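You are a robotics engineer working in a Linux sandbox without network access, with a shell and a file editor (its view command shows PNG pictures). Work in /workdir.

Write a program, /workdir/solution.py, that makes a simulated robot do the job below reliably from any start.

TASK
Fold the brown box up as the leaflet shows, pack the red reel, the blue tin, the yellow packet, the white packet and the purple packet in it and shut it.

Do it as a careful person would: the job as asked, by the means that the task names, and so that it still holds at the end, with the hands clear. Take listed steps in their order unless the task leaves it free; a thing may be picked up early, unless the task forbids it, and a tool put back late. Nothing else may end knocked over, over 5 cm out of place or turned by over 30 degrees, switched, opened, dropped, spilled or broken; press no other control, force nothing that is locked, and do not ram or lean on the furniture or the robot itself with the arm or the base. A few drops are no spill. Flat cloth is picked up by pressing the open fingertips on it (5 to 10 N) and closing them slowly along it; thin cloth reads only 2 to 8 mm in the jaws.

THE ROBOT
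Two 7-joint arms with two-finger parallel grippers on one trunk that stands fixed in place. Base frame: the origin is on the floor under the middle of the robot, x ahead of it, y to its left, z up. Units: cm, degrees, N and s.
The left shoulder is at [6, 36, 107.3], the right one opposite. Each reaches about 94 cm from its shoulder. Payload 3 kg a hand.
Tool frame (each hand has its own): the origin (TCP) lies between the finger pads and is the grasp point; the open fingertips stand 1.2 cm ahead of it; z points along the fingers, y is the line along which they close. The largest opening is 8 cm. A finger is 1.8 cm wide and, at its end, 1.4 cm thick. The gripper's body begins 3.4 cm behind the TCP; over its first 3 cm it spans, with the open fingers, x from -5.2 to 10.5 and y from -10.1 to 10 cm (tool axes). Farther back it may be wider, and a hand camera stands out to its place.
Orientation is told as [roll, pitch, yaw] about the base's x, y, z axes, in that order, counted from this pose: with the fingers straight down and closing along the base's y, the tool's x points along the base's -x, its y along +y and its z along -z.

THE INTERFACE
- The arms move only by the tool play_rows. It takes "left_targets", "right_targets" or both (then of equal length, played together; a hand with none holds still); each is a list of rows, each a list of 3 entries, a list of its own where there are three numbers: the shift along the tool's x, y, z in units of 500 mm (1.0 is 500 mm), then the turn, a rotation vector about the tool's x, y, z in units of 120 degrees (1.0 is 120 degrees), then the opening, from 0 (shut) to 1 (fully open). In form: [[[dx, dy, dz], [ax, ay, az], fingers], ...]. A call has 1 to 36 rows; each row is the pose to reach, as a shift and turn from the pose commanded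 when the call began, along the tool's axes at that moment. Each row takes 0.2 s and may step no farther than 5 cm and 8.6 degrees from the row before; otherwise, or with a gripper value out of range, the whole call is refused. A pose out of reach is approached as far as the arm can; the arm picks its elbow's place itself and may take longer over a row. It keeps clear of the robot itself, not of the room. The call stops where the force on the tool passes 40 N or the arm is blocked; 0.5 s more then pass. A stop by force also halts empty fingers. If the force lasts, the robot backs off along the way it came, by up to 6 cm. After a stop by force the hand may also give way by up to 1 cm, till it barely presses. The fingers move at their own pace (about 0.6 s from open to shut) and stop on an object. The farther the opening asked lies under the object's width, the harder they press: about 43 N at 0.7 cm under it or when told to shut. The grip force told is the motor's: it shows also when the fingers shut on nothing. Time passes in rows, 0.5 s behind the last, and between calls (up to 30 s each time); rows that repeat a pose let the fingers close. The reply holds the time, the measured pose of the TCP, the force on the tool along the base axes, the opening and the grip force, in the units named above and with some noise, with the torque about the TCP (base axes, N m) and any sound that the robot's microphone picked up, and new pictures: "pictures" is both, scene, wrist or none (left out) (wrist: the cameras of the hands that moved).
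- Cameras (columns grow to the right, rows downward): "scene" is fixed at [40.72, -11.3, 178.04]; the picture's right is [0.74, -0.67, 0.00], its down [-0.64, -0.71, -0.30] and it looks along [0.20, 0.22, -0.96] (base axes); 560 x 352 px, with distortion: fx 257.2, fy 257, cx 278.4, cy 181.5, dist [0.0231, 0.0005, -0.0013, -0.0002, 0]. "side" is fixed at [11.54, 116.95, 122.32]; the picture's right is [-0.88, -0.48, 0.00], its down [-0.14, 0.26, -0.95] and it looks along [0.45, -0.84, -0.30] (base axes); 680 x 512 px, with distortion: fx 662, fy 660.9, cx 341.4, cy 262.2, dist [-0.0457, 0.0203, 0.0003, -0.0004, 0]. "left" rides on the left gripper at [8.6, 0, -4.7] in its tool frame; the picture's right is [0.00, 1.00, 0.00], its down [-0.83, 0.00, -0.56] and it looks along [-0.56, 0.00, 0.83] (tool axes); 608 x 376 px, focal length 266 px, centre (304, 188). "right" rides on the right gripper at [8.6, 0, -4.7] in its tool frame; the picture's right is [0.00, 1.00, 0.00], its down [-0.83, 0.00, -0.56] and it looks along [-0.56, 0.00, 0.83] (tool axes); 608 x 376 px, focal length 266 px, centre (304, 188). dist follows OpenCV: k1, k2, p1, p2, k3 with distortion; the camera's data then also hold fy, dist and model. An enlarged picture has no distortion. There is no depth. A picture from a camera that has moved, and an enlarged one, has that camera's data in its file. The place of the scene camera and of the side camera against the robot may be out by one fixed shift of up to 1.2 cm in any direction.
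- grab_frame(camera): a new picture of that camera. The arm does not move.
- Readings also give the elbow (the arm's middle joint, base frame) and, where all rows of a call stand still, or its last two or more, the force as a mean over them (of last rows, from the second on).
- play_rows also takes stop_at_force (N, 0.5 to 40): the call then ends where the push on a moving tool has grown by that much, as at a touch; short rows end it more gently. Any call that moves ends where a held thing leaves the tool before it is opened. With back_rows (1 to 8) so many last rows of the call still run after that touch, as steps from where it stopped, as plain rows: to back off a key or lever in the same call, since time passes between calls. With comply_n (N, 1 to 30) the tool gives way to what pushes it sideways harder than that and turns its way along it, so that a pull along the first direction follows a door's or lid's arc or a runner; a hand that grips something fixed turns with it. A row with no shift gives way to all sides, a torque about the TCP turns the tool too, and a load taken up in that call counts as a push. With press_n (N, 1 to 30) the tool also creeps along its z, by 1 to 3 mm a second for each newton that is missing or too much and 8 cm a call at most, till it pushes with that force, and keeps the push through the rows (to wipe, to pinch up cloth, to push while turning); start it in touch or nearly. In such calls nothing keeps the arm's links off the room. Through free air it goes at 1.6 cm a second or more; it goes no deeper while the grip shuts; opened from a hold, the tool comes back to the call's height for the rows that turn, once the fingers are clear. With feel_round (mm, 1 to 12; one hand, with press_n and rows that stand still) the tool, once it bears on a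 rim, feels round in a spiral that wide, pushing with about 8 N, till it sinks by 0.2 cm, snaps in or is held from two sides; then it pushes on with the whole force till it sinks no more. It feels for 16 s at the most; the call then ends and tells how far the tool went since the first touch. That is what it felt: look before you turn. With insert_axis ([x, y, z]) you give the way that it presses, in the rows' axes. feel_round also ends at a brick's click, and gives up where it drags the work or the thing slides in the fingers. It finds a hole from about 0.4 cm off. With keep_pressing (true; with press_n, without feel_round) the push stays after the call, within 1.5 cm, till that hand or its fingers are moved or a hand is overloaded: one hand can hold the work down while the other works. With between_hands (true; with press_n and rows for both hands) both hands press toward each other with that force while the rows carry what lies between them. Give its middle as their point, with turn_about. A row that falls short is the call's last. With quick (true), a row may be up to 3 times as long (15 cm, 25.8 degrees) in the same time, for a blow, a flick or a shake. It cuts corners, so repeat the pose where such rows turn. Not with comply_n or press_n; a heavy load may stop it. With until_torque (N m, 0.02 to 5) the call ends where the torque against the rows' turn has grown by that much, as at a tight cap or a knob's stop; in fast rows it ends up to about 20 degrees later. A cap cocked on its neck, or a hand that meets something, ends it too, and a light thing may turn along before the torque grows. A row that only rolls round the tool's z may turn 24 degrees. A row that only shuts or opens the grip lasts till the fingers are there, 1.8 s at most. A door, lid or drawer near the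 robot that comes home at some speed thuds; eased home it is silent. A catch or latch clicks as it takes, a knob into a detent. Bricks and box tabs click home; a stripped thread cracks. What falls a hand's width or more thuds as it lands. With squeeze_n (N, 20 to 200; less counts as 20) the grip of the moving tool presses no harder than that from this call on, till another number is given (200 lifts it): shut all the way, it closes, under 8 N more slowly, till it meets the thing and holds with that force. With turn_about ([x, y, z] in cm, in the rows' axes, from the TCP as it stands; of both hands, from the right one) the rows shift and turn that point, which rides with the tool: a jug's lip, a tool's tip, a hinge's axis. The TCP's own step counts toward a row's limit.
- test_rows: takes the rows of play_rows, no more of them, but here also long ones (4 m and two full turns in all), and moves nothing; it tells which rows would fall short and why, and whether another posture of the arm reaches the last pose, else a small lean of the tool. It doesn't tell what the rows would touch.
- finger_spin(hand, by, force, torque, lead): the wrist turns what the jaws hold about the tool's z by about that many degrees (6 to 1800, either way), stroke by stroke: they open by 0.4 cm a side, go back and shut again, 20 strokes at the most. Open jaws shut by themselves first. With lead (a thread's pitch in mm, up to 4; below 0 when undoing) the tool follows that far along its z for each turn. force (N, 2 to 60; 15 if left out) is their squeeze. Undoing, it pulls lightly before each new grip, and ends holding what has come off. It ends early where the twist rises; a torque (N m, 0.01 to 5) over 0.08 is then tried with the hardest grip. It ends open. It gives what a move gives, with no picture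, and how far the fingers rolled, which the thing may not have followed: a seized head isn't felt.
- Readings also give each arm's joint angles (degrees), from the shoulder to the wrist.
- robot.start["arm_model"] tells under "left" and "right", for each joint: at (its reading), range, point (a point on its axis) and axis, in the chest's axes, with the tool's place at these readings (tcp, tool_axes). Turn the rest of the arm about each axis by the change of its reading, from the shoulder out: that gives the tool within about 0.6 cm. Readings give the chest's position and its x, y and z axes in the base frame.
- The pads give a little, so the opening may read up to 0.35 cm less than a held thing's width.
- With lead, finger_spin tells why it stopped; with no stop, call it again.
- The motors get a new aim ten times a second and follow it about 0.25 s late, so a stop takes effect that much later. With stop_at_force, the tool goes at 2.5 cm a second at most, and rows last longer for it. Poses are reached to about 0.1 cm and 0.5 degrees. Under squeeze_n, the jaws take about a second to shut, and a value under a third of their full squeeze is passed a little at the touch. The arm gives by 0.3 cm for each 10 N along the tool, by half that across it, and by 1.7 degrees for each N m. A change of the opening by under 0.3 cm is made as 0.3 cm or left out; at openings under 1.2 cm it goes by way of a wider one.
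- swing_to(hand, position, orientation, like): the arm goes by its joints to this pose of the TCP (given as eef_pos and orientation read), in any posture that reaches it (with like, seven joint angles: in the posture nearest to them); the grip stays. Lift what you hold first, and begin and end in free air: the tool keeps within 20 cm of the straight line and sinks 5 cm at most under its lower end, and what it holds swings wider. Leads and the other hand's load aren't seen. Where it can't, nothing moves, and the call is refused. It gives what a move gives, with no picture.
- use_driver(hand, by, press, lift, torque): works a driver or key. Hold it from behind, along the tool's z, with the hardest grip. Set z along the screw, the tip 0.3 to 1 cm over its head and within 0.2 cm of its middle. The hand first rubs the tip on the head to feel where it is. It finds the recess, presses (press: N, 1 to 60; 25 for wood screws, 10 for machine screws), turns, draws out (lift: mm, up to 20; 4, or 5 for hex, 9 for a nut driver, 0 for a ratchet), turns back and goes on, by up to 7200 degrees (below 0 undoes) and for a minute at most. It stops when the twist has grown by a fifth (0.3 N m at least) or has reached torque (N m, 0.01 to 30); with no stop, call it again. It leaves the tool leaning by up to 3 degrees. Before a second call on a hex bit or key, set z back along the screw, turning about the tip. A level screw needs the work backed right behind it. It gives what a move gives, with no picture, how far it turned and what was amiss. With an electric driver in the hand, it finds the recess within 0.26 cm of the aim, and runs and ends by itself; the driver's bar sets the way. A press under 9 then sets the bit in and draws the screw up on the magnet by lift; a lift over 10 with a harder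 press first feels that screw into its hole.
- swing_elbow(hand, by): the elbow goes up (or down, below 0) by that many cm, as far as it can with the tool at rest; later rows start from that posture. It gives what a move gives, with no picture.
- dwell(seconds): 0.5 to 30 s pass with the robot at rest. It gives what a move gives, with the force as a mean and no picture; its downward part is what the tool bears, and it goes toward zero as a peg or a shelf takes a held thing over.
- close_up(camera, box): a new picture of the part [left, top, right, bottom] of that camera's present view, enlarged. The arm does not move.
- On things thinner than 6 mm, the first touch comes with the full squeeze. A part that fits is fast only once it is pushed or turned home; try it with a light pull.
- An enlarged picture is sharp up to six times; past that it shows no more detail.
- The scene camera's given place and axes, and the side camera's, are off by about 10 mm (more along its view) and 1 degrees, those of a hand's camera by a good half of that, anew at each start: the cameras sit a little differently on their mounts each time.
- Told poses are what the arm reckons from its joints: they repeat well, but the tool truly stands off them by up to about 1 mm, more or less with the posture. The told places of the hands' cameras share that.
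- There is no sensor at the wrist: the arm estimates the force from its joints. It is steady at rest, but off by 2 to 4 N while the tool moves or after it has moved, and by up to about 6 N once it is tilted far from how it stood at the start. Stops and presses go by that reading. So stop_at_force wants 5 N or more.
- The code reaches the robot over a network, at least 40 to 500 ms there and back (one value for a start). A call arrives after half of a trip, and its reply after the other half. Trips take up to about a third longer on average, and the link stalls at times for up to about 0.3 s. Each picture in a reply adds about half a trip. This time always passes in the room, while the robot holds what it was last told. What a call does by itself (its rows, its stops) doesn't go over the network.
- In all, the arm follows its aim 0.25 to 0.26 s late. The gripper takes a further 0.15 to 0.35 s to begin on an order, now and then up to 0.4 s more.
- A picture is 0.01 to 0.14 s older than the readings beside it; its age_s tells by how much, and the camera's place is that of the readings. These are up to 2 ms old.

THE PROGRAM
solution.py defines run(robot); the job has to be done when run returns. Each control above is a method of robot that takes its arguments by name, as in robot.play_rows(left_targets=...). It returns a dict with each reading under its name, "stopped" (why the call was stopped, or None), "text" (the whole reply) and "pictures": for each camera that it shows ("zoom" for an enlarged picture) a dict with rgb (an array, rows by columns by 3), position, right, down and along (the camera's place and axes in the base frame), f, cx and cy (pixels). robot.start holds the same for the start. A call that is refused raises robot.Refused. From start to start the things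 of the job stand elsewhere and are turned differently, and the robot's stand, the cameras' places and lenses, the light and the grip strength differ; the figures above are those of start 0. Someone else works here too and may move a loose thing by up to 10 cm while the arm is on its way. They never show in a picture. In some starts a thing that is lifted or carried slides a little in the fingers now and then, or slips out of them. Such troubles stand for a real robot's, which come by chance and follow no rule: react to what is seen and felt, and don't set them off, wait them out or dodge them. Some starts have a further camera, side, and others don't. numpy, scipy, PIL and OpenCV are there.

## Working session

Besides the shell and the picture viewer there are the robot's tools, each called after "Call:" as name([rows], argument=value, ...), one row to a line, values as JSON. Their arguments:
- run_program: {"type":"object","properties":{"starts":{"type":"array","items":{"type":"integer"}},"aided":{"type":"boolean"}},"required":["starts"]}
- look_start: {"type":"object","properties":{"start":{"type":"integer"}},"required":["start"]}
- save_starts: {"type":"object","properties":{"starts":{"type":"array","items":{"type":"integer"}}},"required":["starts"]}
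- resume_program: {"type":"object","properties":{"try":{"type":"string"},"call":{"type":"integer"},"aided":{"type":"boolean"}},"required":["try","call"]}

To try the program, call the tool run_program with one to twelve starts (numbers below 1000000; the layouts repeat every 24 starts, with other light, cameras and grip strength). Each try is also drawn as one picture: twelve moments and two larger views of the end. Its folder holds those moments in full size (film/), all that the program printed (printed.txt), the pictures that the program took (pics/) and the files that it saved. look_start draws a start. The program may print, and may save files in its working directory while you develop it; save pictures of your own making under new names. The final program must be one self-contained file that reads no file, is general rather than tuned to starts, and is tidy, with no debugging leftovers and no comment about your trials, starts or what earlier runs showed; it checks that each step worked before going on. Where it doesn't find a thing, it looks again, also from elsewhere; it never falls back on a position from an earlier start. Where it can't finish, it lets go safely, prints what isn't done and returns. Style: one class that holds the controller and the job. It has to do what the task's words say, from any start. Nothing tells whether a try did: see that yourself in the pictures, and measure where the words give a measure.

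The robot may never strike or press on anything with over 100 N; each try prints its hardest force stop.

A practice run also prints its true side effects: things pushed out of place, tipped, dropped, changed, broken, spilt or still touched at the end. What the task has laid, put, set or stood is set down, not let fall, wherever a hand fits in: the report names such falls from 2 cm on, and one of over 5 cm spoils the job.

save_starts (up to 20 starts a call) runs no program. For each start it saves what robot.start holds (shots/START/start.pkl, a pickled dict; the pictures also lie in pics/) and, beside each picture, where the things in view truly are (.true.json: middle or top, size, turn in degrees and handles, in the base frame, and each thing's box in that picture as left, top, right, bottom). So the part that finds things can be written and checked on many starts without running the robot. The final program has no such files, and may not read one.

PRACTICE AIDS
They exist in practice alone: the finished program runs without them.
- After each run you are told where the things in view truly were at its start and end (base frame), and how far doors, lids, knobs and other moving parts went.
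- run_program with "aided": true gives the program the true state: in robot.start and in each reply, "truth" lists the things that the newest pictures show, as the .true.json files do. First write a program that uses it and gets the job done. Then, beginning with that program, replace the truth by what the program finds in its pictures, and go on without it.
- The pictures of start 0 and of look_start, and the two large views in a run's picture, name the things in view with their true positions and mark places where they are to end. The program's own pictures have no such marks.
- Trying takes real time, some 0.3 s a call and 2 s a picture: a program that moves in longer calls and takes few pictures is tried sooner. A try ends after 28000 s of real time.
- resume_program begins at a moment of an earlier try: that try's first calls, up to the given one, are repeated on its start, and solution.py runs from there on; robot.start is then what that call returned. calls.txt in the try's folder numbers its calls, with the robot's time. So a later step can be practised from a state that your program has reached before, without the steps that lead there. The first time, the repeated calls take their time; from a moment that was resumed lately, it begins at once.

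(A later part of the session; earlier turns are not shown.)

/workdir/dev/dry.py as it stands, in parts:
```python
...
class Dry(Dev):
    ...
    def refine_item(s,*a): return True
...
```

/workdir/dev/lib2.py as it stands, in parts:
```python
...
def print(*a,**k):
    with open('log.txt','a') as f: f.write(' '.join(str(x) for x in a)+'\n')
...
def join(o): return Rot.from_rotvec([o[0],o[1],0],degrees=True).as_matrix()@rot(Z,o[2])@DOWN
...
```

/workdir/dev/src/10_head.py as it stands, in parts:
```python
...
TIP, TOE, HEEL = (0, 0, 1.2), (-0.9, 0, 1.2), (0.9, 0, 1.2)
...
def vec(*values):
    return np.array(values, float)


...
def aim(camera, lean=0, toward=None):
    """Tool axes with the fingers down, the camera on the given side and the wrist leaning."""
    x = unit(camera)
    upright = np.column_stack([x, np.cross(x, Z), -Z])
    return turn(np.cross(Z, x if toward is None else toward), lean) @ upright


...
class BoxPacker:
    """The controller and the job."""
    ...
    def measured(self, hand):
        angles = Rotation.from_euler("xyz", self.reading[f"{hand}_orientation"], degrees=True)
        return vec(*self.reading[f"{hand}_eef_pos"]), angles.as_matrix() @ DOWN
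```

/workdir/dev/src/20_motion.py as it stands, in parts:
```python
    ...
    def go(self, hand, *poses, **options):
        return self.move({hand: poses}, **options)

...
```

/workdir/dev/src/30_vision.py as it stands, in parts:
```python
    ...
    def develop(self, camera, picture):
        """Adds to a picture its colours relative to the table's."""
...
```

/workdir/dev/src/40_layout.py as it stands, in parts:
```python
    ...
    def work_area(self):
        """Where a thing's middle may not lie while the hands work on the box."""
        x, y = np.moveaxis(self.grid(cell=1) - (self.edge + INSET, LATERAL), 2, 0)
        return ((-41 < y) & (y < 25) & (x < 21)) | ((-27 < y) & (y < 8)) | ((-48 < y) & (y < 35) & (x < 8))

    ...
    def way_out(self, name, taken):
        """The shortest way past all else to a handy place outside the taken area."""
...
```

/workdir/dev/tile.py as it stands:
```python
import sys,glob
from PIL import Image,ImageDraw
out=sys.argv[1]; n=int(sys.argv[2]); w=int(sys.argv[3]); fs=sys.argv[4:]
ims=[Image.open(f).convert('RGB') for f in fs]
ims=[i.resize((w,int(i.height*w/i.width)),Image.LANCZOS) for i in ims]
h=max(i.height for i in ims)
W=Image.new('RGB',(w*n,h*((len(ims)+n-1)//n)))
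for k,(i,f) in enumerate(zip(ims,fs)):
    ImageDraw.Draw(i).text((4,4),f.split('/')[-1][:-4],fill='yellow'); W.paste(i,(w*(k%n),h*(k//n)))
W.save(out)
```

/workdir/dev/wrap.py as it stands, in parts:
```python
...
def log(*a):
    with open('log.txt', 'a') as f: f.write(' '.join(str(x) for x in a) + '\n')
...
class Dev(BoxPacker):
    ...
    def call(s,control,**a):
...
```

```bash
cd /workdir; cat dev/src/50_fold.py dev/src/60_pack.py dev/src/90_job.py
```

```text
    # ---------------------------------------------------------------- folding

    def pin(self, point, axes, opening, depth):
        """The pose in which the fingertips press on card at a point; below 0 they hover."""
        return self.pose(vec(*point[:2], THICK - depth + 0.9 * abs(axes[2, 0])), axes, opening)

    def ramp(self, hinge, out, opening, radius, angle, gap=None):
        """The pose in which slanted fingers bear a panel from below, at that angle.

        Behind a panel on the far side the hand starts more upright, to stay within reach.
        """
        lean, at = np.interp(angle, (40, 125), (10, 35)) if out[0] < 0 else 35, TOE
        if angle > 145:
            at, radius = HEEL, radius - 1.8 + min(1, (angle - 145) / 12)
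        if gap is None:
            gap = 0.8 * np.tan(np.radians(np.clip(90 - lean - angle, 0, 55)))
        point = hinge + radius * raised(out, angle) + (THICK / 2 + gap) * raised(out, angle - 90)
        return self.pose(point, aim(out, lean), opening, at)

    def bend_far(self, name):
        """Starts the crease of a far panel: it is pinned down while the blank is tipped up."""
        half, y, width = (10.15, 1, 5.3) if "side" in name else (9.7, 22, 4.5)
        pin = partial(self.pin, (1.7 - half - width, y + 4), aim(-X, 10), 3)
        ramp, radius = partial(self.ramp, vec(-half, y - 2, THICK / 2), X, 3), 2 * half + width - 0.8
        ready = ramp(radius + 2.5, 0, 1.4)
        self.travel(left=self.above(ready, 4), right=pin(-0.7))
        self.go("right", pin(0.8), step=0.4, hold=1)
        self.go("left", ready, ramp(radius, 0, 1.4), *(ramp(radius, a) for a in sweep(0, 60)),
                step=1.5, hold=1)
        self.wait(4)
        self.go("left", *(ramp(radius, a) for a in sweep(60, 25)), step=1.8)
        self.move({"left": [*(ramp(radius, a) for a in (20, 15, 10, 5, 0)), ramp(radius, 0, 1.6)],
                   "right": [pin(0.8)] * 4 + [pin(0.4)]}, step=1.2)
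        self.go("right", pin(-2), step=0.4)
        self.move({"left": [ready, self.above(ready)], "right": [self.above(pin(0))]})

    def crease(self, name, hinge, width, top, opening, pin):
        """Bends a panel to `top` and holds it there, as card springs about halfway back.

        One hand pins the blank down. The other comes from below, beyond the table's edge,
        or from behind where the panel already stands up a little.
        """
        out = PANELS[name][2]
        push, hold = ("left", "right") if out[0] > 0 else ("right", "left")
        ramp, radius = partial(self.ramp, vec(*hinge, THICK / 2), out, opening), width - 0.8
        start = max(self.angles.get(name, 0) - 10, 28 if out[0] < 0 else 0)
        under = ramp(radius, start, None if start else 1.4)
        ready = (under[0] + (1.5 if start else 2.5) * self.box_axes() @ out, *under[1:])
        self.travel(**{push: self.above(ready, 4), hold: pin(-0.7)})
        self.go(hold, pin(0.95), step=0.4, hold=1)
        self.go(push, ready, under, *(ramp(radius, a) for a in sweep(start, top)), step=0.7, hold=1)
        if top > 145:
            self.go(push, (2 * self.goal[push][0] - self.measured(push)[0], None, None), hold=2)
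        self.wait(5)
        loose = top / 2 - 5
        self.go(push, *(ramp(radius, a) for a in sweep(top, loose)), step=1.2)
        clear = ramp(radius + 2.5, loose)
        self.move({push: [clear, self.above(clear)], hold: [pin(-0.7), self.above(pin(0))]})

    def fold_side(self, name):
        out = PANELS[name][2]
        self.crease(name, (10.15 * out[0], -5 * min(out[0], 0)), 5.3, 141, 3,
                    partial(self.pin, (-2.5 * out[0], 1), aim(-out), 8))

    def fold_wing(self, name):
        out = PANELS[name][2]
        self.crease(name, (9.7 * out[0], 23.8), 4.5, 162, 4,
                    partial(self.pin, (-out[0], 22), aim(-out, 12), 4))

    def fold_flap(self, name):
        self.crease(name, (self.overhang(33) + 2.3, 30.25), 4.55, 135, 0,
                    partial(self.pin, (-1, 22), aim(-Y, 12), 8))

    def fold_ear(self, name):
        """Swings an ear inward with one finger, then pinches it against its side wall."""
        parent, _, along, _ = PANELS[name]
        out, wall = PANELS[parent][2], self.angles[parent]
        push, hold, top = ("left", "right", 144) if "front" in name else ("right", "left", 160)
        up, inward = raised(out, wall), raised(out, wall + 90)
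        axes = turn(np.cross(Z, out), 90 - wall) @ aim(along, 25)
        hinge = 10.15 * out + 8.31 * along + THICK / 2 * Z
        side = np.sign(axes[:, 1] @ inward)

        def behind(angle, opening=4.5, height=3.5, gap=0):
            point = (hinge + height * up + 3.4 * (cos(angle) * along + sin(angle) * inward)
                     + (THICK / 2 + gap) * (sin(angle) * along - cos(angle) * inward))
            face = opening / 2 + FINGER * np.clip((100 - angle) / 20, 0, 1)
            return self.pose(point, axes, opening, (-0.9, side * face, 1.2))

        def pinched(angle):
            return behind(angle, 3.4 * sin(angle) + THICK / 2 * (1 + abs(cos(angle))))

        pin = partial(self.pin, -7 * along, aim(X * HANDS[hold]), 8)
        self.travel(**{push: self.above(behind(0, gap=1.2), 10), hold: pin(-0.7)})
        self.go(hold, pin(0.8), step=0.4, hold=1)
        self.go(push, behind(0, gap=1.2))
        self.go(push, *map(behind, (0, 15, 30, 45, 60, 75, 90, 102)), step=0.9)
        for angle in range(112, top, 16):
            self.go(push, pinched(angle), step=0.4, hold=1)
        self.go(push, pinched(top), step=0.3, hold=3)
        self.wait(4.5)
        self.go(push, pinched(top - 20), pinched(112), step=0.4, hold=1)
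        self.go(push, behind(102), behind(85), behind(65), behind(65, height=7), step=1.2)
        self.move({push: [self.above(self.goal[push])], hold: [pin(-0.7), self.above(pin(0))]})

    def roll_front(self, _):
        """Raises the front wall and rolls the inner wall over the ears."""
        hinge, side = vec(0, -8.65, THICK / 2), np.sign(aim(X)[:, 1] @ Y)

        def behind(wall, bend, lean=25, opening=5.5, radius=4.5, gap=0):
            along, under = raised(-Y, wall + bend), raised(-Y, wall + bend - 90)
            closing = raised(Y, lean)
            point = (hinge + 5.31 * raised(-Y, wall) + radius * along + (THICK / 2 + gap) * under
                     + 0.67 * raised(-Y, wall + np.clip(bend - 13, bend / 2, 90))
                     - FINGER * (closing if closing @ under < 0 else along))
            if opening is None:
                opening = point[1] + 8.8 + 0.06 * (90 - wall)
            return self.pose(point, aim(X, lean, -Y), opening, (0, side * opening / 2, 1.2))

        pin = partial(self.pin, (0, 10), aim(-X), 8)
        ramp = partial(self.ramp, hinge + 12.4 * X, -Y, 8)
        self.travel(left=self.above(ramp(13, 0, 1.3), 5), right=pin(-0.7))
        self.go("right", pin(0.9), step=0.4, hold=1)
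        self.go("left", ramp(13, 0, 1.3), ramp(10, 0, 1.3), *(ramp(10, a) for a in sweep(0, 75)),
                step=1, hold=3)
        self.go("left", *(ramp(10, a) for a in sweep(75, 40)), ramp(14, 25), step=1.5)
        self.travel(left=behind(20, 0, opening=0, radius=8, gap=0.6))
        self.go("left", *(behind(a, 0, opening=0, gap=np.interp(a, (20, 60), (0.6, 0)))
                          for a in (20, 25, 35, 45, 55, 65, 75)), behind(85, 0), step=1)
        self.go("left", *(behind(92, bend) for bend in range(0, 91, 10)), step=0.7)
        self.go("left", behind(91, 100), step=0.5, hold=2)
        self.wait(4)
        for wall, bend in ((86, 85), (80, 75), (72, 65), (72, 80), (72, 95), (75, 110)):
            self.go("left", behind(wall, bend), step=0.5, hold=2)
        self.go("right", pin(-0.6), self.pose((0, 12, 5.4), aim(-X)),
                self.pose((0, 22, 9.4), aim(-X)))
        self.go("left", behind(80, 118, 12), step=0.5, hold=2)
        self.go("left", behind(82, 125, 0), step=0.5, hold=2)
        for bends in ((132, 140), (147, 155)):
            self.go("left", *(behind(np.interp(bend, (110, 140, 180), (79, 85, 90)), bend, 0, None)
                              for bend in bends), step=0.6, hold=1)
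        self.latch_front()

    def latch_front(self):
        """Squares the rim with the palm and pinches the inner wall till its tabs click home."""
        def astride(y, height, opening):
            self.go("left", self.pose((0, y, height), aim(X), opening), step=0.25, hold=3)

        self.heard = ""
        astride(-7.9, 2.0, 1.9)
        astride(-7.8, 1.4, 2.1)
        astride(-7.7, 0.2, 2.8)
        astride(-7.5, -0.1, 2.8)
        self.wait(3)
        for _ in range(3):
            astride(-7.5, 1.7, 2.8)
            astride(-8.1, 1.7, 1.4)
            astride(-8.1, 0.2, 1.4)
            astride(-8.3, 0.2, 0)
            self.grip("left", 3)
            astride(-8.32, 1.8, 3)
            astride(-8.25, -0.1, 3)
            if self.heard.count("click") >= 2:
                break
        self.lift("left", step=1)

    def raise_back(self, _):
        """Lifts the lid by its end, then pushes the back wall upright from behind."""
        hinge = vec(self.overhang(30) + 3, 8.65, THICK / 2)

        def behind(angle, radius, depth=0, lean=35):
            axes = aim(Y, lean)
            point = hinge + radius * raised(Y, angle) + THICK / 2 * raised(Y, angle - 90)
            return self.pose(point + depth * axes[:, 2], axes, 0, TOE)

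        self.travel(left=self.pose((0, -8.32, 7), aim(X), 3),
                    right=self.above(behind(0, 24.3, 1.6), 4))
        self.go("left", self.pose((0, -8.32, 2.6), aim(X)), step=0.8)
        self.grip("left", 0)
        self.go("right", behind(0, 24.3, 1.6), behind(0, 22.1, 1.6),
                *(behind(a, 21.5, 1.2 + 0.04 * a) for a in (3, 8, 15)), step=0.8, hold=1)
        self.go("right", *(behind(a, 21.5, 1.2 + 0.04 * a) for a in (22, 30, 38, 46, 54)),
                behind(62, 17.5), behind(70, 17.5), step=1.3, hold=1)
        self.go("right", *(self.pose((hinge[0], y, z), aim(Y, 42), 0, TOE)
                           for y, z in ((13, 15), (12.4, 9), (12.3, 3.7))), step=1.2, hold=1)
        self.go("right", *(behind(a, 4.6, lean=42) for a in (55, 65, 75, 85, 94)), step=0.7, hold=1)
        self.wait(5)
        self.go("right", *(self.pose((hinge[0], y, z), aim(Y, 42), 0, TOE)
                           for y, z in ((13.5, 4.7), (22.5, 7.7))), step=1.5)
        self.grip("left", 4)
        self.lift("left")

    def shut(self, _):
        """Lowers the lid with one hand; the other backs the front wall and tucks the flap in."""
        def on_lid(wall, lid, radius, gap=0):
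            point = (vec(0, 8.65, THICK / 2) + 5.3 * raised(Y, wall) + radius * raised(Y, wall + lid)
                     + (THICK / 2 + gap) * raised(Y, wall + lid - 90))
            return self.pose(point, aim(Y, np.clip(176 - wall - lid, 0, 35)), 6, TOE)

        def in_front(y, height, at=TOE):
            return self.pose((0, y, height), aim(-Y, 35), 5, at)

        lid = self.angles["lid"] + 5
        self.travel(left=in_front(-10, 4.8), right=on_lid(30, lid - 20, 8))
        self.go("left", in_front(-8.8, 4.8), step=0.4)
        self.go("right", *(on_lid(wall, lid, 3) for wall in range(40, 91, 10)), step=1.2, hold=1)
        self.go("right", on_lid(90, 42, 3.5), step=1, hold=1)
        self.go("right", on_lid(90, 55, 3.7), on_lid(90, 68, 4), step=0.5, hold=1)
        self.go("left", in_front(-11, 5.5), in_front(-11, 8.6), in_front(-7, 8.6), step=0.6, hold=1)
        self.move({"left": [in_front(-7.4, 7.2)], "right": [on_lid(90, 79, 4.2)]}, step=0.3, hold=1)
        self.go("left", in_front(-11, 9), step=0.6)
        self.go("right", on_lid(90, 84, 5), on_lid(90, 90, 5.5), on_lid(90, 90, 6, -0.4),
                step=0.3, hold=2)
        self.go("left", in_front(-6, 9, HEEL), in_front(-6, 5.0, HEEL), step=0.5, hold=2)
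        self.wait(6)
        self.lift("left", "right", height=14, step=1)

    # ---------------------------------------------------------------- packing

    def span(self, name):
        """The thing's size between the fingers."""
        return ITEMS[name][1 if SLOTS[name][1] is Y else 2]

    def grasp(self, name, hand, place):
        """The pose in which the hand holds a thing that lies on the table."""
        natural = 180 - 50 * HANDS[hand]
        if ITEMS[name][4]:
            cameras = natural + np.arange(-75, 76, 15)
        else:
            camera = place[2] + (90 if SLOTS[name][1] is Y else 0)
            cameras = [natural + wrap(camera - natural, 180)]
        others = [self.items[other][:2] for other in self.items if other != name]

        def crowding(camera):
            fingers = [place[:2] + 4.5 * level(camera + k)[:2] for k in (90, -90)]
            gap = min((np.linalg.norm(f - o) for f in fingers for o in others), default=9)
            return abs(camera - natural) + 100 * max(7 - gap, 0)

        axes = aim(level(min(cameras, key=crowding)))
        return vec(*place[:2], self.table + 0.85 + 1.2), axes, min(self.span(name) + 2.4, 8)

    def pick(self, name, hand):
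        if not self.home_in(name, hand, partial(self.grasp, name, hand)):
            raise RuntimeError(f"the {name} isn't where it was")
        pose = self.grasp(name, hand, self.items[name])
        self.go(hand, self.above(pose, 4))
        if self.go(hand, pose, step=0.5, stop_at_force=8):
            raise RuntimeError(f"something is in the way of the {name}")
        self.go(hand, (None, None, 0), hold=7, squeeze_n=20)
        self.carrying = True
        self.lift(hand, height=4.6, step=1)
        self.check_grip(name, hand)

    def check_grip(self, name, hand):
        if abs(self.reading[f"{hand}_width"] - self.span(name) + 0.1) > 0.6:
            raise RuntimeError(f"the {name} isn't in the fingers")

    def put(self, name, hand):
        """Carries a thing low over the table and round the lid, and sets it down in its slot."""
        slot, closing = SLOTS[name]
        axes = aim(HANDS[hand] * (X if closing is Y else -Y))
        start = self.to_box(self.goal[hand][0])
        way = []
        if start[1] > 4:
            lane = aim(-X)
            way += [self.pose((min(start[0], -10), max(start[1], 30), 3.4), lane),
                    self.pose((-17.5, 26, 7.5), lane), self.pose((-17.5, 4, 7.5), lane),
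                    self.pose((-11, -4, 7.5), lane)]
        elif start[1] < -24:
            way += [self.pose((np.clip(start[0], -12, -2), -22, 3.4), axes),
                    self.pose((np.clip(slot[0], -12, -2), -15, 7.5), axes)]
        else:
            way += [self.above(self.goal[hand], 8.7)]
        self.go(hand, *way, self.pose((*slot, 7.5), axes), step=2.5)
        self.check_grip(name, hand)
        self.go(hand, self.pose((*slot, THICK + 3.3), axes), step=1.5)
        self.go(hand, self.pose((*slot, THICK + 0.8), axes), step=0.3, stop_at_force=6)
        self.carrying = False
        self.grip(hand, self.span(name) + 0.7)
        self.lift(hand, step=1.5)
        self.items[name] = vec(*self.to_base((*slot, 0))[:2], 0)

    def packed(self, name):
        """Whether a thing lies in the box, clear of where the wings and the flap go."""
        grid = self.grid(-16, 16, -16, 16, 0.2)
        under = grid[self.covers(name, self.items[name], self.to_base(np.dstack([grid, grid[..., 0] * 0]))[..., :2])]
        return len(under) > 0 and (under.min(axis=0) > (-9.1, -7.2)).all() and (under.max(axis=0) < (9.1, 8.1)).all()

    def pack(self, name):
        for _ in range(5):
            self.stow(name, np.zeros(self.grid(cell=1).shape[:2], bool))
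            hand = self.hand_for(name)
            self.park(*(set(HANDS) - {hand}))
            try:
                self.pick(name, hand)
                self.put(name, hand)
                self.look()
                if self.refine_item(name, self.snap("left", "scene"), 4, THICK) and self.packed(name):
                    return
            except RuntimeError:
                self.withdraw()
            self.search_item(name)
            if self.packed(name):
                return
        raise RuntimeError(f"the {name} isn't in the box")

    # ---------------------------------------------------------------- the job

    def withdraw(self):
        """Lets go and takes both hands up."""
        self.carrying = False
        for hand in HANDS:
            with suppress(RuntimeError):
                self.grip(hand, min(self.reading[f"{hand}_width"] + 1, 8))
                self.lift(hand, step=1.5)

    def fold(self, name, action, rest):
        self.lay_out()
        action(name)
        self.angles.update(rest)
        self.look()

    def clear_table(self):
        self.lay_out()
        for name in self.by_nearness():
            self.stow(name, self.work_area())

    def push_on(self):
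        """Pushes the box wholly onto the table."""
        def beside(x):
            return self.pose((x, 0, 2.5), aim(X), 8, TOE)

        self.travel(left=beside(12))
        self.go("left", beside(3), step=0.7, hold=1)
        self.go("left", beside(5))
        self.lift("left")
        self.box[0] += 7.3
        self.look()

    def steps(self):
        tray = dict.fromkeys([n for n in PANELS if n.endswith(("side", "front ear"))]
                             + ["front", "rim", "inner"], 90)
        folds = [("far side", self.bend_far, {"far side": 30})]
        folds += [(name, self.fold_side, {name: 80}) for name in ("far side", "near side")]
        folds += [(name, self.fold_ear, {name: 84 if "front" in name else 98})
                  for name in ("far front ear", "near front ear", "far back ear", "near back ear")]
        folds += [("front", self.roll_front, tray), ("far wing", self.bend_far, {"far wing": 30})]
        folds += [(name, self.fold_wing, {name: 97}) for name in ("far wing", "near wing")]
        folds += [("flap", self.fold_flap, {"flap": 79}),
                  ("back", self.raise_back, {"back": 57, "lid": 22})]
        return ([("find the blank and the things", self.survey),
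                 ("lay the blank out", self.clear_table)]
                + [(f"fold the {fold[0]}", partial(self.fold, *fold)) for fold in folds]
                + [(f"pack the {name}", partial(self.pack, name)) for name in SLOTS]
                + [("shut the box", partial(self.fold, "lid", self.shut,
                                            dict.fromkeys(("back", "lid", "flap"), 90))),
                   ("push the box onto the table", self.push_on)])

    def work(self):
        steps = self.steps()
        for index, (_, step) in enumerate(steps):
            try:
                step()
            except (RuntimeError, self.robot.Refused) as trouble:
                self.withdraw()
                print(f"Stopped: {trouble}. Not done:", ", ".join(name for name, _ in steps[index:]))
                return
        print("The box is folded, packed and shut.")


def run(robot):
    BoxPacker(robot).work()
```

```bash
cd /workdir; cat dev/wrap.py dev/build.py; ls runs/047_start18 runs/047_start18/film
```

```text
# ======== dev wrapper (not part of the final program) ========
import pickle, base64, traceback, json, builtins
np.set_printoptions(suppress=True, linewidth=200, precision=2)
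def log(*a):
    with open('log.txt', 'a') as f: f.write(' '.join(str(x) for x in a) + '\n')
def hand_boxes(w):
    B=[(-2.2,2.2,-10.1,10.1,-6,-3.4),(-3.1,3.1,-10.1,10.1,-10,-6),(-5.2,-3,-1.3,1.3,-8.5,-4.5),(7.3,10.6,-1.4,1.4,-8.5,-5.2),(3,7.3,-.6,.6,-10.3,-7.3),(-4.2,4.2,-8.8,4.2,-15,-10),(-1,1,4,10,-12.5,-10),(-4.5,4.5,-4.5,4.5,-25,-15)]
    for k in(1,-1): B+=[(-.9,.9,*sorted((k*w/2,k*(w/2+1.18))),-.8,1.2),(-1.05,1.05,*sorted((k*w/2,k*(w/2+2.6))),-3.4,-.8)]
    return np.array(B).reshape(-1,3,2)
_G=np.array([(a,b,c) for a in(0,.5,1) for b in np.linspace(0,1,7) for c in(0,.5,1)])
def cloud(w):
    B=hand_boxes(w); return (B[:,None,:,0]+_G[None]*(B[:,None,:,1]-B[:,None,:,0])).reshape(-1,3)
def gap(a,b):
    if np.linalg.norm(a[0]-b[0])>45: return 9
    out=[]
    for (p,R,w),(q,S,v) in((a,b),(b,a)):
        P=(cloud(w)@R.T+p-q)@S; B=hand_boxes(v); D=np.maximum(B[None,:,:,0]-P[:,None],P[:,None]-B[None,:,:,1])
        out.append((np.linalg.norm(np.maximum(D,0),axis=2)+np.minimum(D.max(2),0)).min())
    return min(out)
KEEP=('arms','mounts','tints','table','edge','ground','leaflet','box','angles','items')
def where():
    return '/'.join(f'{f.name}' for f in traceback.extract_stack() if hasattr(BoxPacker,f.name) and f.name not in('work','move','go','call','plan_rows','fold'))
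class Dev(BoxPacker):
    n=0; trace=()
    def __init__(s,robot):
        if STATE and 'arm_model' not in robot.start: robot.start['arm_model']=None
        super().__init__(robot); s.T={}; s.seen={}; s.dumps=0; s.upd(robot.start)
    def upd(s,r):
        for t in r.get('truth') or []: s.T[t['name']]=t
    def call(s,control,**a):
        r=super().call(control,**a); s.n+=1; s.upd(r)
        extra=[l for l in r['text'].split('\n') if l.strip() and not l.startswith(('t:','left_','right_','chest','left joints','right joints','stops so far','picture','Picture'))]
        if extra and control!='grab_frame': log(f'   #{s.n} ! {where()}:',' | '.join(extra)[:200])
        if control in('play_rows','dwell'):
            F=max(np.linalg.norm(r[h+'_contact_force']) for h in HANDS)
            if F>34: log(f'   #{s.n} force {F:.0f} in {where()}')
            if s.T and any(k in where() for k in s.trace) and 'travel' not in where(): s.tr(' '.join(f"{h[0]}{s.to_box(s.measured(h)[0]+s.measured(h)[1]@TIP).round(1)} F{(np.array(r[h+'_contact_force'])@s.box_axes()).round(0)} w{r[h+'_width']:.1f}" for h in HANDS if h+'_targets' in a),True)
        return r
    def plan_rows(s,paths,step):
        rows=super().plan_rows(paths,step)
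        if GUARD:
            g=min((gap(*[{**s.goal,**row}[h] for h in HANDS]),i) for i,row in enumerate(rows))
            if g[0]<1: log(f'   #{s.n+1} hands {g[0]:.1f} apart, row {g[1]}/{len(rows)} in {where()}')
            if s.edge:
                low=min([c[c[:,0]>s.edge-.3][:,2].min(initial=200) for row in rows for p,R,w in row.values() if p[2]<s.table+9 for c in[cloud(w)[:8*len(_G)]@R.T+p]],default=200)-s.table
                if low<.2: log(f'   #{s.n+1} body {low:.1f} over table in {where()}')
        return rows
    def tr(s,tag='',grab=False):
        if grab: s.call('grab_frame',camera='scene')
        ab=lambda n:''.join(w[0] if w in('left','right') else w[:2].title() for w in n[10:].split())
        ch={k:t['now'] for k,t in s.T.items() if 'now' in t and abs(t['now']-s.seen.get(k,0))>.9}; s.seen.update(ch)
        b=s.T.get('brown box',{})
        log(f"  #{s.n} t{s.reading['t']:.0f} {tag}",*([b.get('centre'),b.get('yaw'),b.get('tilt')] if b else []),' '.join(f'{ab(k)}={v:.0f}' for k,v in sorted(ch.items())))
    def snap(s,*c):
        P=super().snap(*c); s.raw=[({k:p[k] for k in('rgb','position','right','down','along','f','fy','cx','cy','dist','camera') if k in p}) for p in P]
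        if DUMP:
            s.dumps+=1
            pickle.dump(dict(pics=s.raw,reading={k:v for k,v in s.reading.items() if k not in('pictures','truth')},T=s.T,where=where(),step=s.step,state={k:getattr(s,k) for k in KEEP if k not in('ground','leaflet')}),open(f'snap{s.dumps:03d}.pkl','wb'))
        return P
    def fit_box(s,*a,**k):
        s.count=super().fit_box(*a,**k); return s.count
    def look(s,*a,**k):
        P=super().look(*a,**k); s.tr(f'look {s.box} n{s.count}'); return P
    def search_box(s,P): log('   search_box',s.count); return super().search_box(P)
    def search_item(s,n):
        log('   search',n); super().search_item(n); log('   found',s.items[n],s.T.get(n,{}).get('centre'))
    def withdraw(s):
        import sys; log(f'  #{s.n} WITHDRAW',sys.exc_info()[1],[f.name for f in traceback.extract_tb(sys.exc_info()[2])][-6:]); s.tr('',bool(s.T)); return super().withdraw()
    def refine_item(s,n,*a,**k):
        ok=super().refine_item(n,*a,**k); t=s.T.get(n); log(f'   #{s.n} {where().split("/")[-2]} {n}',ok,s.items[n],*([t['centre'],t['yaw'],t['tilt']] if t else [])); return ok
    def survey(s):
        super().survey(); s.tr(f'survey {s.box} table {s.table:.2f} edge {s.edge:.2f} n{s.count}'); log('  ',*[f'{n[0]}{p.round(0)}' for n,p in s.items.items()])
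    def fold(s,name,*a,**k):
        super().fold(name,*a,**k)
        t=s.T.get('brown box '+{'front':'front wall','back':'back wall','flap':'lid flap'}.get(name,name.replace('far','left').replace('near','right').replace('wing','lid wing')))
        if t and abs(t['now']-s.angles[name])>20: raise RuntimeError(f"dev: {name} at {t['now']}")
    def steps(s):
        def wrapped(i,name,step):
            def f():
                s.step=name
                pickle.dump((s.n,i,{k:getattr(s,k) for k in KEEP}),open(f'state{i:02d}.pkl','wb'))
                log(f"== {i} {name} (call {s.n}, t {s.reading['t']:.0f})"); step()
            return name,f
        return [wrapped(i,*x) for i,x in enumerate(super().steps())][FIRST:LAST]
def run(robot):
    d=Dev(robot); d.trace=TRACE
    if STATE:
        import zlib; d.n,_,st=pickle.loads(zlib.decompress(base64.b64decode(STATE))); vars(d).update(st)
    try: MAIN(d)
    except Exception: log(traceback.format_exc()); raise
    log(f"END call {d.n} t {d.reading['t']:.0f}")
MAIN=lambda d:d.work()
#!/usr/bin/env python3
"""build.py [final | key=value ...]: first= last= trace=a,b dump=0 guard=0 resume=run:index extra=file"""
import sys,glob,zlib,base64,pickle
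src=''.join(open(f).read() for f in sorted(glob.glob('/workdir/dev/src/*.py')))
if 'final' not in sys.argv:
    o=dict(a.split('=') for a in sys.argv[1:]); state=None; first=int(o.get('first',0))
    if 'resume' in o:
        r,i=o['resume'].split(':'); raw=open(f'/workdir/runs/{r}/state{int(i):02d}.pkl','rb').read(); n,first,_=pickle.loads(raw); print('resume',r,'call',n); state=base64.b64encode(zlib.compress(raw)).decode()
    src+=open('/workdir/dev/wrap.py').read()+f"FIRST,LAST,TRACE,DUMP,GUARD={first},{o.get('last')},{[t for t in o.get('trace','').split(',') if t]},{o.get('dump',1)},{o.get('guard',0)}\nSTATE={state!r}\n"
    if 'extra' in o: src+=open(o['extra']).read()
open('/workdir/solution.py','w').write(src); compile(src,'solution.py','exec')
runs/047_start18:
calls.txt
film
film.png
log.txt
pics
printed.txt
snap001.pkl
snap002.pkl
snap003.pkl
snap004.pkl
snap005.pkl
snap006.pkl
snap007.pkl
snap008.pkl
solution.py
state00.pkl
state01.pkl

runs/047_start18/film:
00_0s.png
01_7s.png
02_12s.png
03_31s.png
04_45s.png
05_51s.png
06_58s.png
07_65s.png
08_70s.png
09_82s.png
10_86s.png
11_92s.png
```

```bash
cd /workdir; tail -14 runs/047_start18/calls.txt | cut -c1-300; echo; tail -8 runs/047_start9/calls.txt | cut -c1-300; python3 dev/tile.py /tmp/a.png 3 560 runs/047_start18/film/08_70s.png runs/047_start18/film/09_82s.png runs/047_start18/film/10_86s.png
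```

```text
38 65.1 s grab_frame
39 65.2 s grab_frame
40 70.4 s play_rows
41 76.9 s swing_to
42 80.6 s play_rows
43 80.7 s grab_frame
44 82.4 s play_rows
45 84.2 s play_rows
46 85.6 s play_rows
47 85.7 s grab_frame
48 87.5 s play_rows
49 89.7 s play_rows
50 91.3 s play_rows
51 92.1 s play_rows

76 170.9 s play_rows
77 171.3 s grab_frame
78 175.3 s play_rows
79 175.6 s grab_frame
80 178.0 s play_rows
81 179.0 s play_rows
82 181.0 s play_rows
83 182.1 s play_rows
```

View /tmp/a.png

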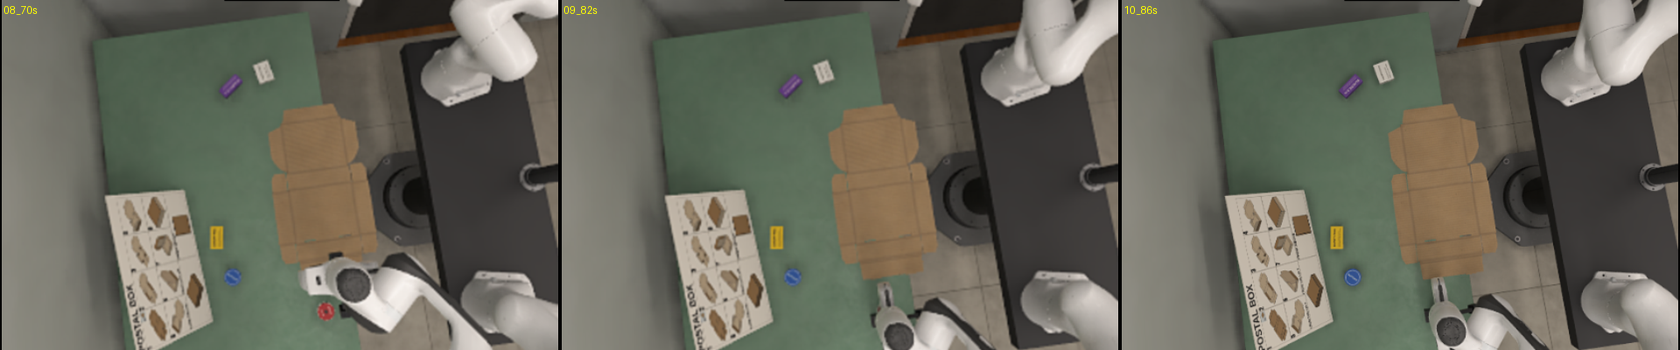

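```bash
cd /workdir; ls runs/047_start18/pics | tail -8; cat runs/047_start18/printed.txt; python3 - <<'E'
import pickle,numpy as np,cv2
d=pickle.load(open('runs/047_start18/snap008.pkl','rb'))
print(d['where'],{k:v for k,v in d['reading'].items() if k.startswith('left')})
im=d['pics'][0]['rgb']; cv2.imwrite('/tmp/a.png',cv2.resize(im[...,::-1],None,fx=1.6,fy=1.6))
print(d['T']['red reel'])
E
```

```text
047_left.json
047_left.png
048_right.json
048_right.png
054_left.json
054_left.png
059_scene.json
059_scene.png
Stopped: a hand was stopped. Not done: lay the blank out, fold the far side, fold the far side, fold the near side, fold the far front ear, fold the near front ear, fold the far back ear, fold the near back ear
clear_table/stow/slide/home_in/snap {'left_eef_pos': [55.2, 32.06, 84.02], 'left_orientation': [0.2, -0.1, 0.4], 'left_contact_force': [0.3, 0.3, 1.0], 'left_wrist_torque': [-0.09, 0.0, 0.05], 'left_width': 0.0, 'left_finger_force': 31.2, 'left_joint angles': [-46.6, 23.8, 47.6, 136.9, -35.3, 31.4, 29.9], 'left_elbow': [22.71, 44.8, 134.0], "left joints allow a turn about the tool's z of": [260.0, -100.0]}
{'name': 'red reel', 'centre': [55.1, 31.9, 74.9], 'size': [5.2, 5.2, 1.9], 'yaw': 101.0, 'tilt': 0, 'foot_top_z': [74.0, 75.9]}
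```

View /tmp/a.png

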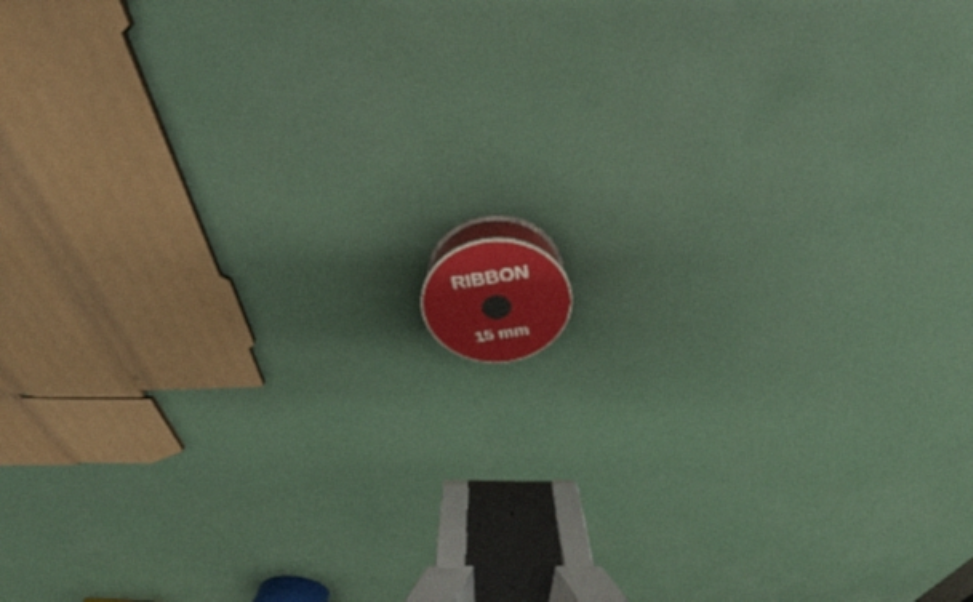

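```bash
cd /workdir; cat dev/dry.py; cat > dev/off.py <<'E'
"""offline helper: load(run, snapN) -> (module, BoxPacker with that state, developed pictures, dump)"""
import sys,glob,pickle,types,numpy as np
np.set_printoptions(suppress=True,linewidth=200,precision=2)
M=types.ModuleType('M'); exec(compile(''.join(open(f).read() for f in sorted(glob.glob('/workdir/dev/src/*.py'))),'prog','exec'),M.__dict__)
def load(run,n):
    d=pickle.load(open(f'/workdir/runs/{run}/snap{n:03d}.pkl','rb'))
    p=M.BoxPacker(types.SimpleNamespace(start={**d['reading'],'arm_model':d['state']['arms']},Refused=KeyError))
    vars(p).update(d['state'])
    f=sorted(glob.glob(f'/workdir/runs/{run}/state*.pkl'))[-1]; st=pickle.load(open(f,'rb'))[2]; p.ground,p.leaflet=st['ground'],st['leaflet']
    return p,[p.develop(x['camera'],x) for x in d['pics']],d
E
cd dev; python3 - <<'E'
from off import *
p,P,d=load('047_start18',8)
p.refine_item('red reel',P,12)
print(p.items, p.table)
print(p.way_out('red reel',p.work_area()))
E
```

```text
"""geometry dry run with a fake robot: dry.py layout"""
import sys,os,pickle,types,glob,subprocess
sys.path.insert(0,'/workdir/dev'); os.chdir('/workdir'); from sum import truth
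src=''.join(open(f).read() for f in sorted(glob.glob('dev/src/*.py')))+open('dev/wrap.py').read()+'FIRST,LAST,TRACE,DUMP,GUARD,STATE=1,None,[],0,1,None\n'
exec(src)
def log(*a): print(*a)
class Fake:
    class Refused(Exception): pass
    def __init__(s,n):
        s.start=pickle.load(open(f'/workdir/shots/{n}/start.pkl','rb')); s.r=dict(s.start); s.r['text']=''; s.far={}
    def play_rows(s,**a):
        for h in HANDS:
            rows=a.get(h+'_targets')
            if not rows: continue
            p=np.array(s.r[h+'_eef_pos']); R=Rotation.from_euler('xyz',s.r[h+'_orientation'],degrees=True).as_matrix()@DOWN
            prev=np.zeros(3),Rotation.identity()
            for d,t,w in rows:
                cur=np.array(d)*50,Rotation.from_rotvec(np.array(t)*120,degrees=True)
                assert np.linalg.norm(cur[0]-prev[0])<5 and np.degrees((prev[1].inv()*cur[1]).magnitude())<8.6; prev=cur
                q=p+R@cur[0]; S=R@cur[1].as_matrix(); v=q-S[:,2]*20.7-(6,36*HANDS[h],107.3); ax=v@S[:,2]; rad=np.linalg.norm(v-ax*S[:,2])
                reach=np.hypot(ax,rad-8.8); k=(h,where())
                if reach>70.3 and reach>s.far.get(k,0)+.3: s.far[k]=reach; print(f'   reach {reach:.1f}',*k)
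            s.r[h+'_eef_pos']=q; s.r[h+'_orientation']=Rotation.from_matrix(S@DOWN).as_euler('xyz',degrees=True); s.r[h+'_width']=w*8; N=len(rows)
        s.r['t']+=N*.2+.8; return dict(s.r)
    def dwell(s,seconds): s.r['t']+=seconds; return dict(s.r)
class Dry(Dev):
    def spread_elbow(s,h): pass
    def elbow_angle(s,h,j): return 30
    def snap(s,*c): return []
    def fit_box(s,*a,**k): s.count=99; return 99
    def tr(s,*a): pass
    def refine_item(s,*a): return True
    def check_grip(s,*a): pass
    def packed(s,n): return True
    def measure(s,n,*a): return s.angles[n]
    def slide(s,n,h,plan,*a):
        w=plan(); print(f'   slide {n} {h} {w[0].round()} -> {w[-1].round()} {len(w)}'); super().slide(n,h,plan,*a)
    def drag(s,p): print('   drag',p[0].round(),p[-1].round()); super().drag(p); s.box=p[0]+(p[-1]-p[0])/1.05
if __name__=='__main__':
  LAST=int(sys.argv[1]) or None
  for n in map(int,sys.argv[2:]):
    T=truth(n); d=Dry(Fake(n)); d.table=74.; d.box=vec(*T['brown box']['centre'][:2],T['brown box']['yaw'])
    sc=d.develop('scene',d.robot.start['pictures']['scene']); d.edge=d.find_edge([sc]); d.map_table([sc])
    g=d.grid(); rows=d.ground[(g[:,0,0]>d.edge+5)&(g[:,0,0]<d.edge+40)].mean(0)>.2; d.ground=rows&(g[...,0]>d.edge)&~d.leaflet
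    d.items={k:vec(*T[k]['centre'][:2],T[k]['yaw']) for k in ITEMS}; print('LAYOUT',n,round(d.edge,1)); os.chdir('/tmp')
    d.park(*HANDS); d.work(); os.chdir('/workdir')
{'white packet': array([ 63.75, -46.  , 105.  ]), 'blue tin': array([82.5, 17.5,  0. ]), 'yellow packet': array([85.75,  4.75, 90.  ]), 'purple packet': array([ 75., -43.,  45.]), 'red reel': array([55.25, 32.  ,  0.  ])} 74.01455079001444
[[55.25 32.  ]
 [55.92 31.33]
 [56.92 30.33]
 [57.92 29.67]
 [58.92 29.33]
 [59.92 29.33]
 [60.58 29.33]]
```

```bash
cd /workdir; cat > /tmp/x.py <<'E'
def MAIN(s):
    s.box=vec(51.02,1.96,179.69)
    hand='left'
    def on_top(p,depth=.35):
        axes=aim(-X); return vec(*p,s.table+1.9-depth)-axes@TIP,axes,0
    def rep(t):
        r=s.reading; log(t,r['left_eef_pos'],r['left_orientation'],r['left_contact_force'],r['left_joint angles'],r['left_elbow'])
    s.goal[hand]=(*s.measured(hand),0)
    W=[(55.25,32),(55.92,31.33),(56.92,30.33),(57.92,29.67),(58.92,29.33),(59.92,29.33),(60.58,29.33)]
    rep('s'); s.go(hand,on_top(W[0],-1)); rep('h'); s.go(hand,on_top(W[0]),step=.3,hold=1); rep('p')
    for w in W[1:]:
        try: s.go(hand,on_top(w),step=1.5,hold=1)
        except RuntimeError: rep('X'); break
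        rep(w); s.call('grab_frame',camera='left'); log(s.T['red reel'])
E
python3 dev/build.py resume=047_start18:1 extra=/tmp/x.py
```

```text
resume 047_start18 call 18
```

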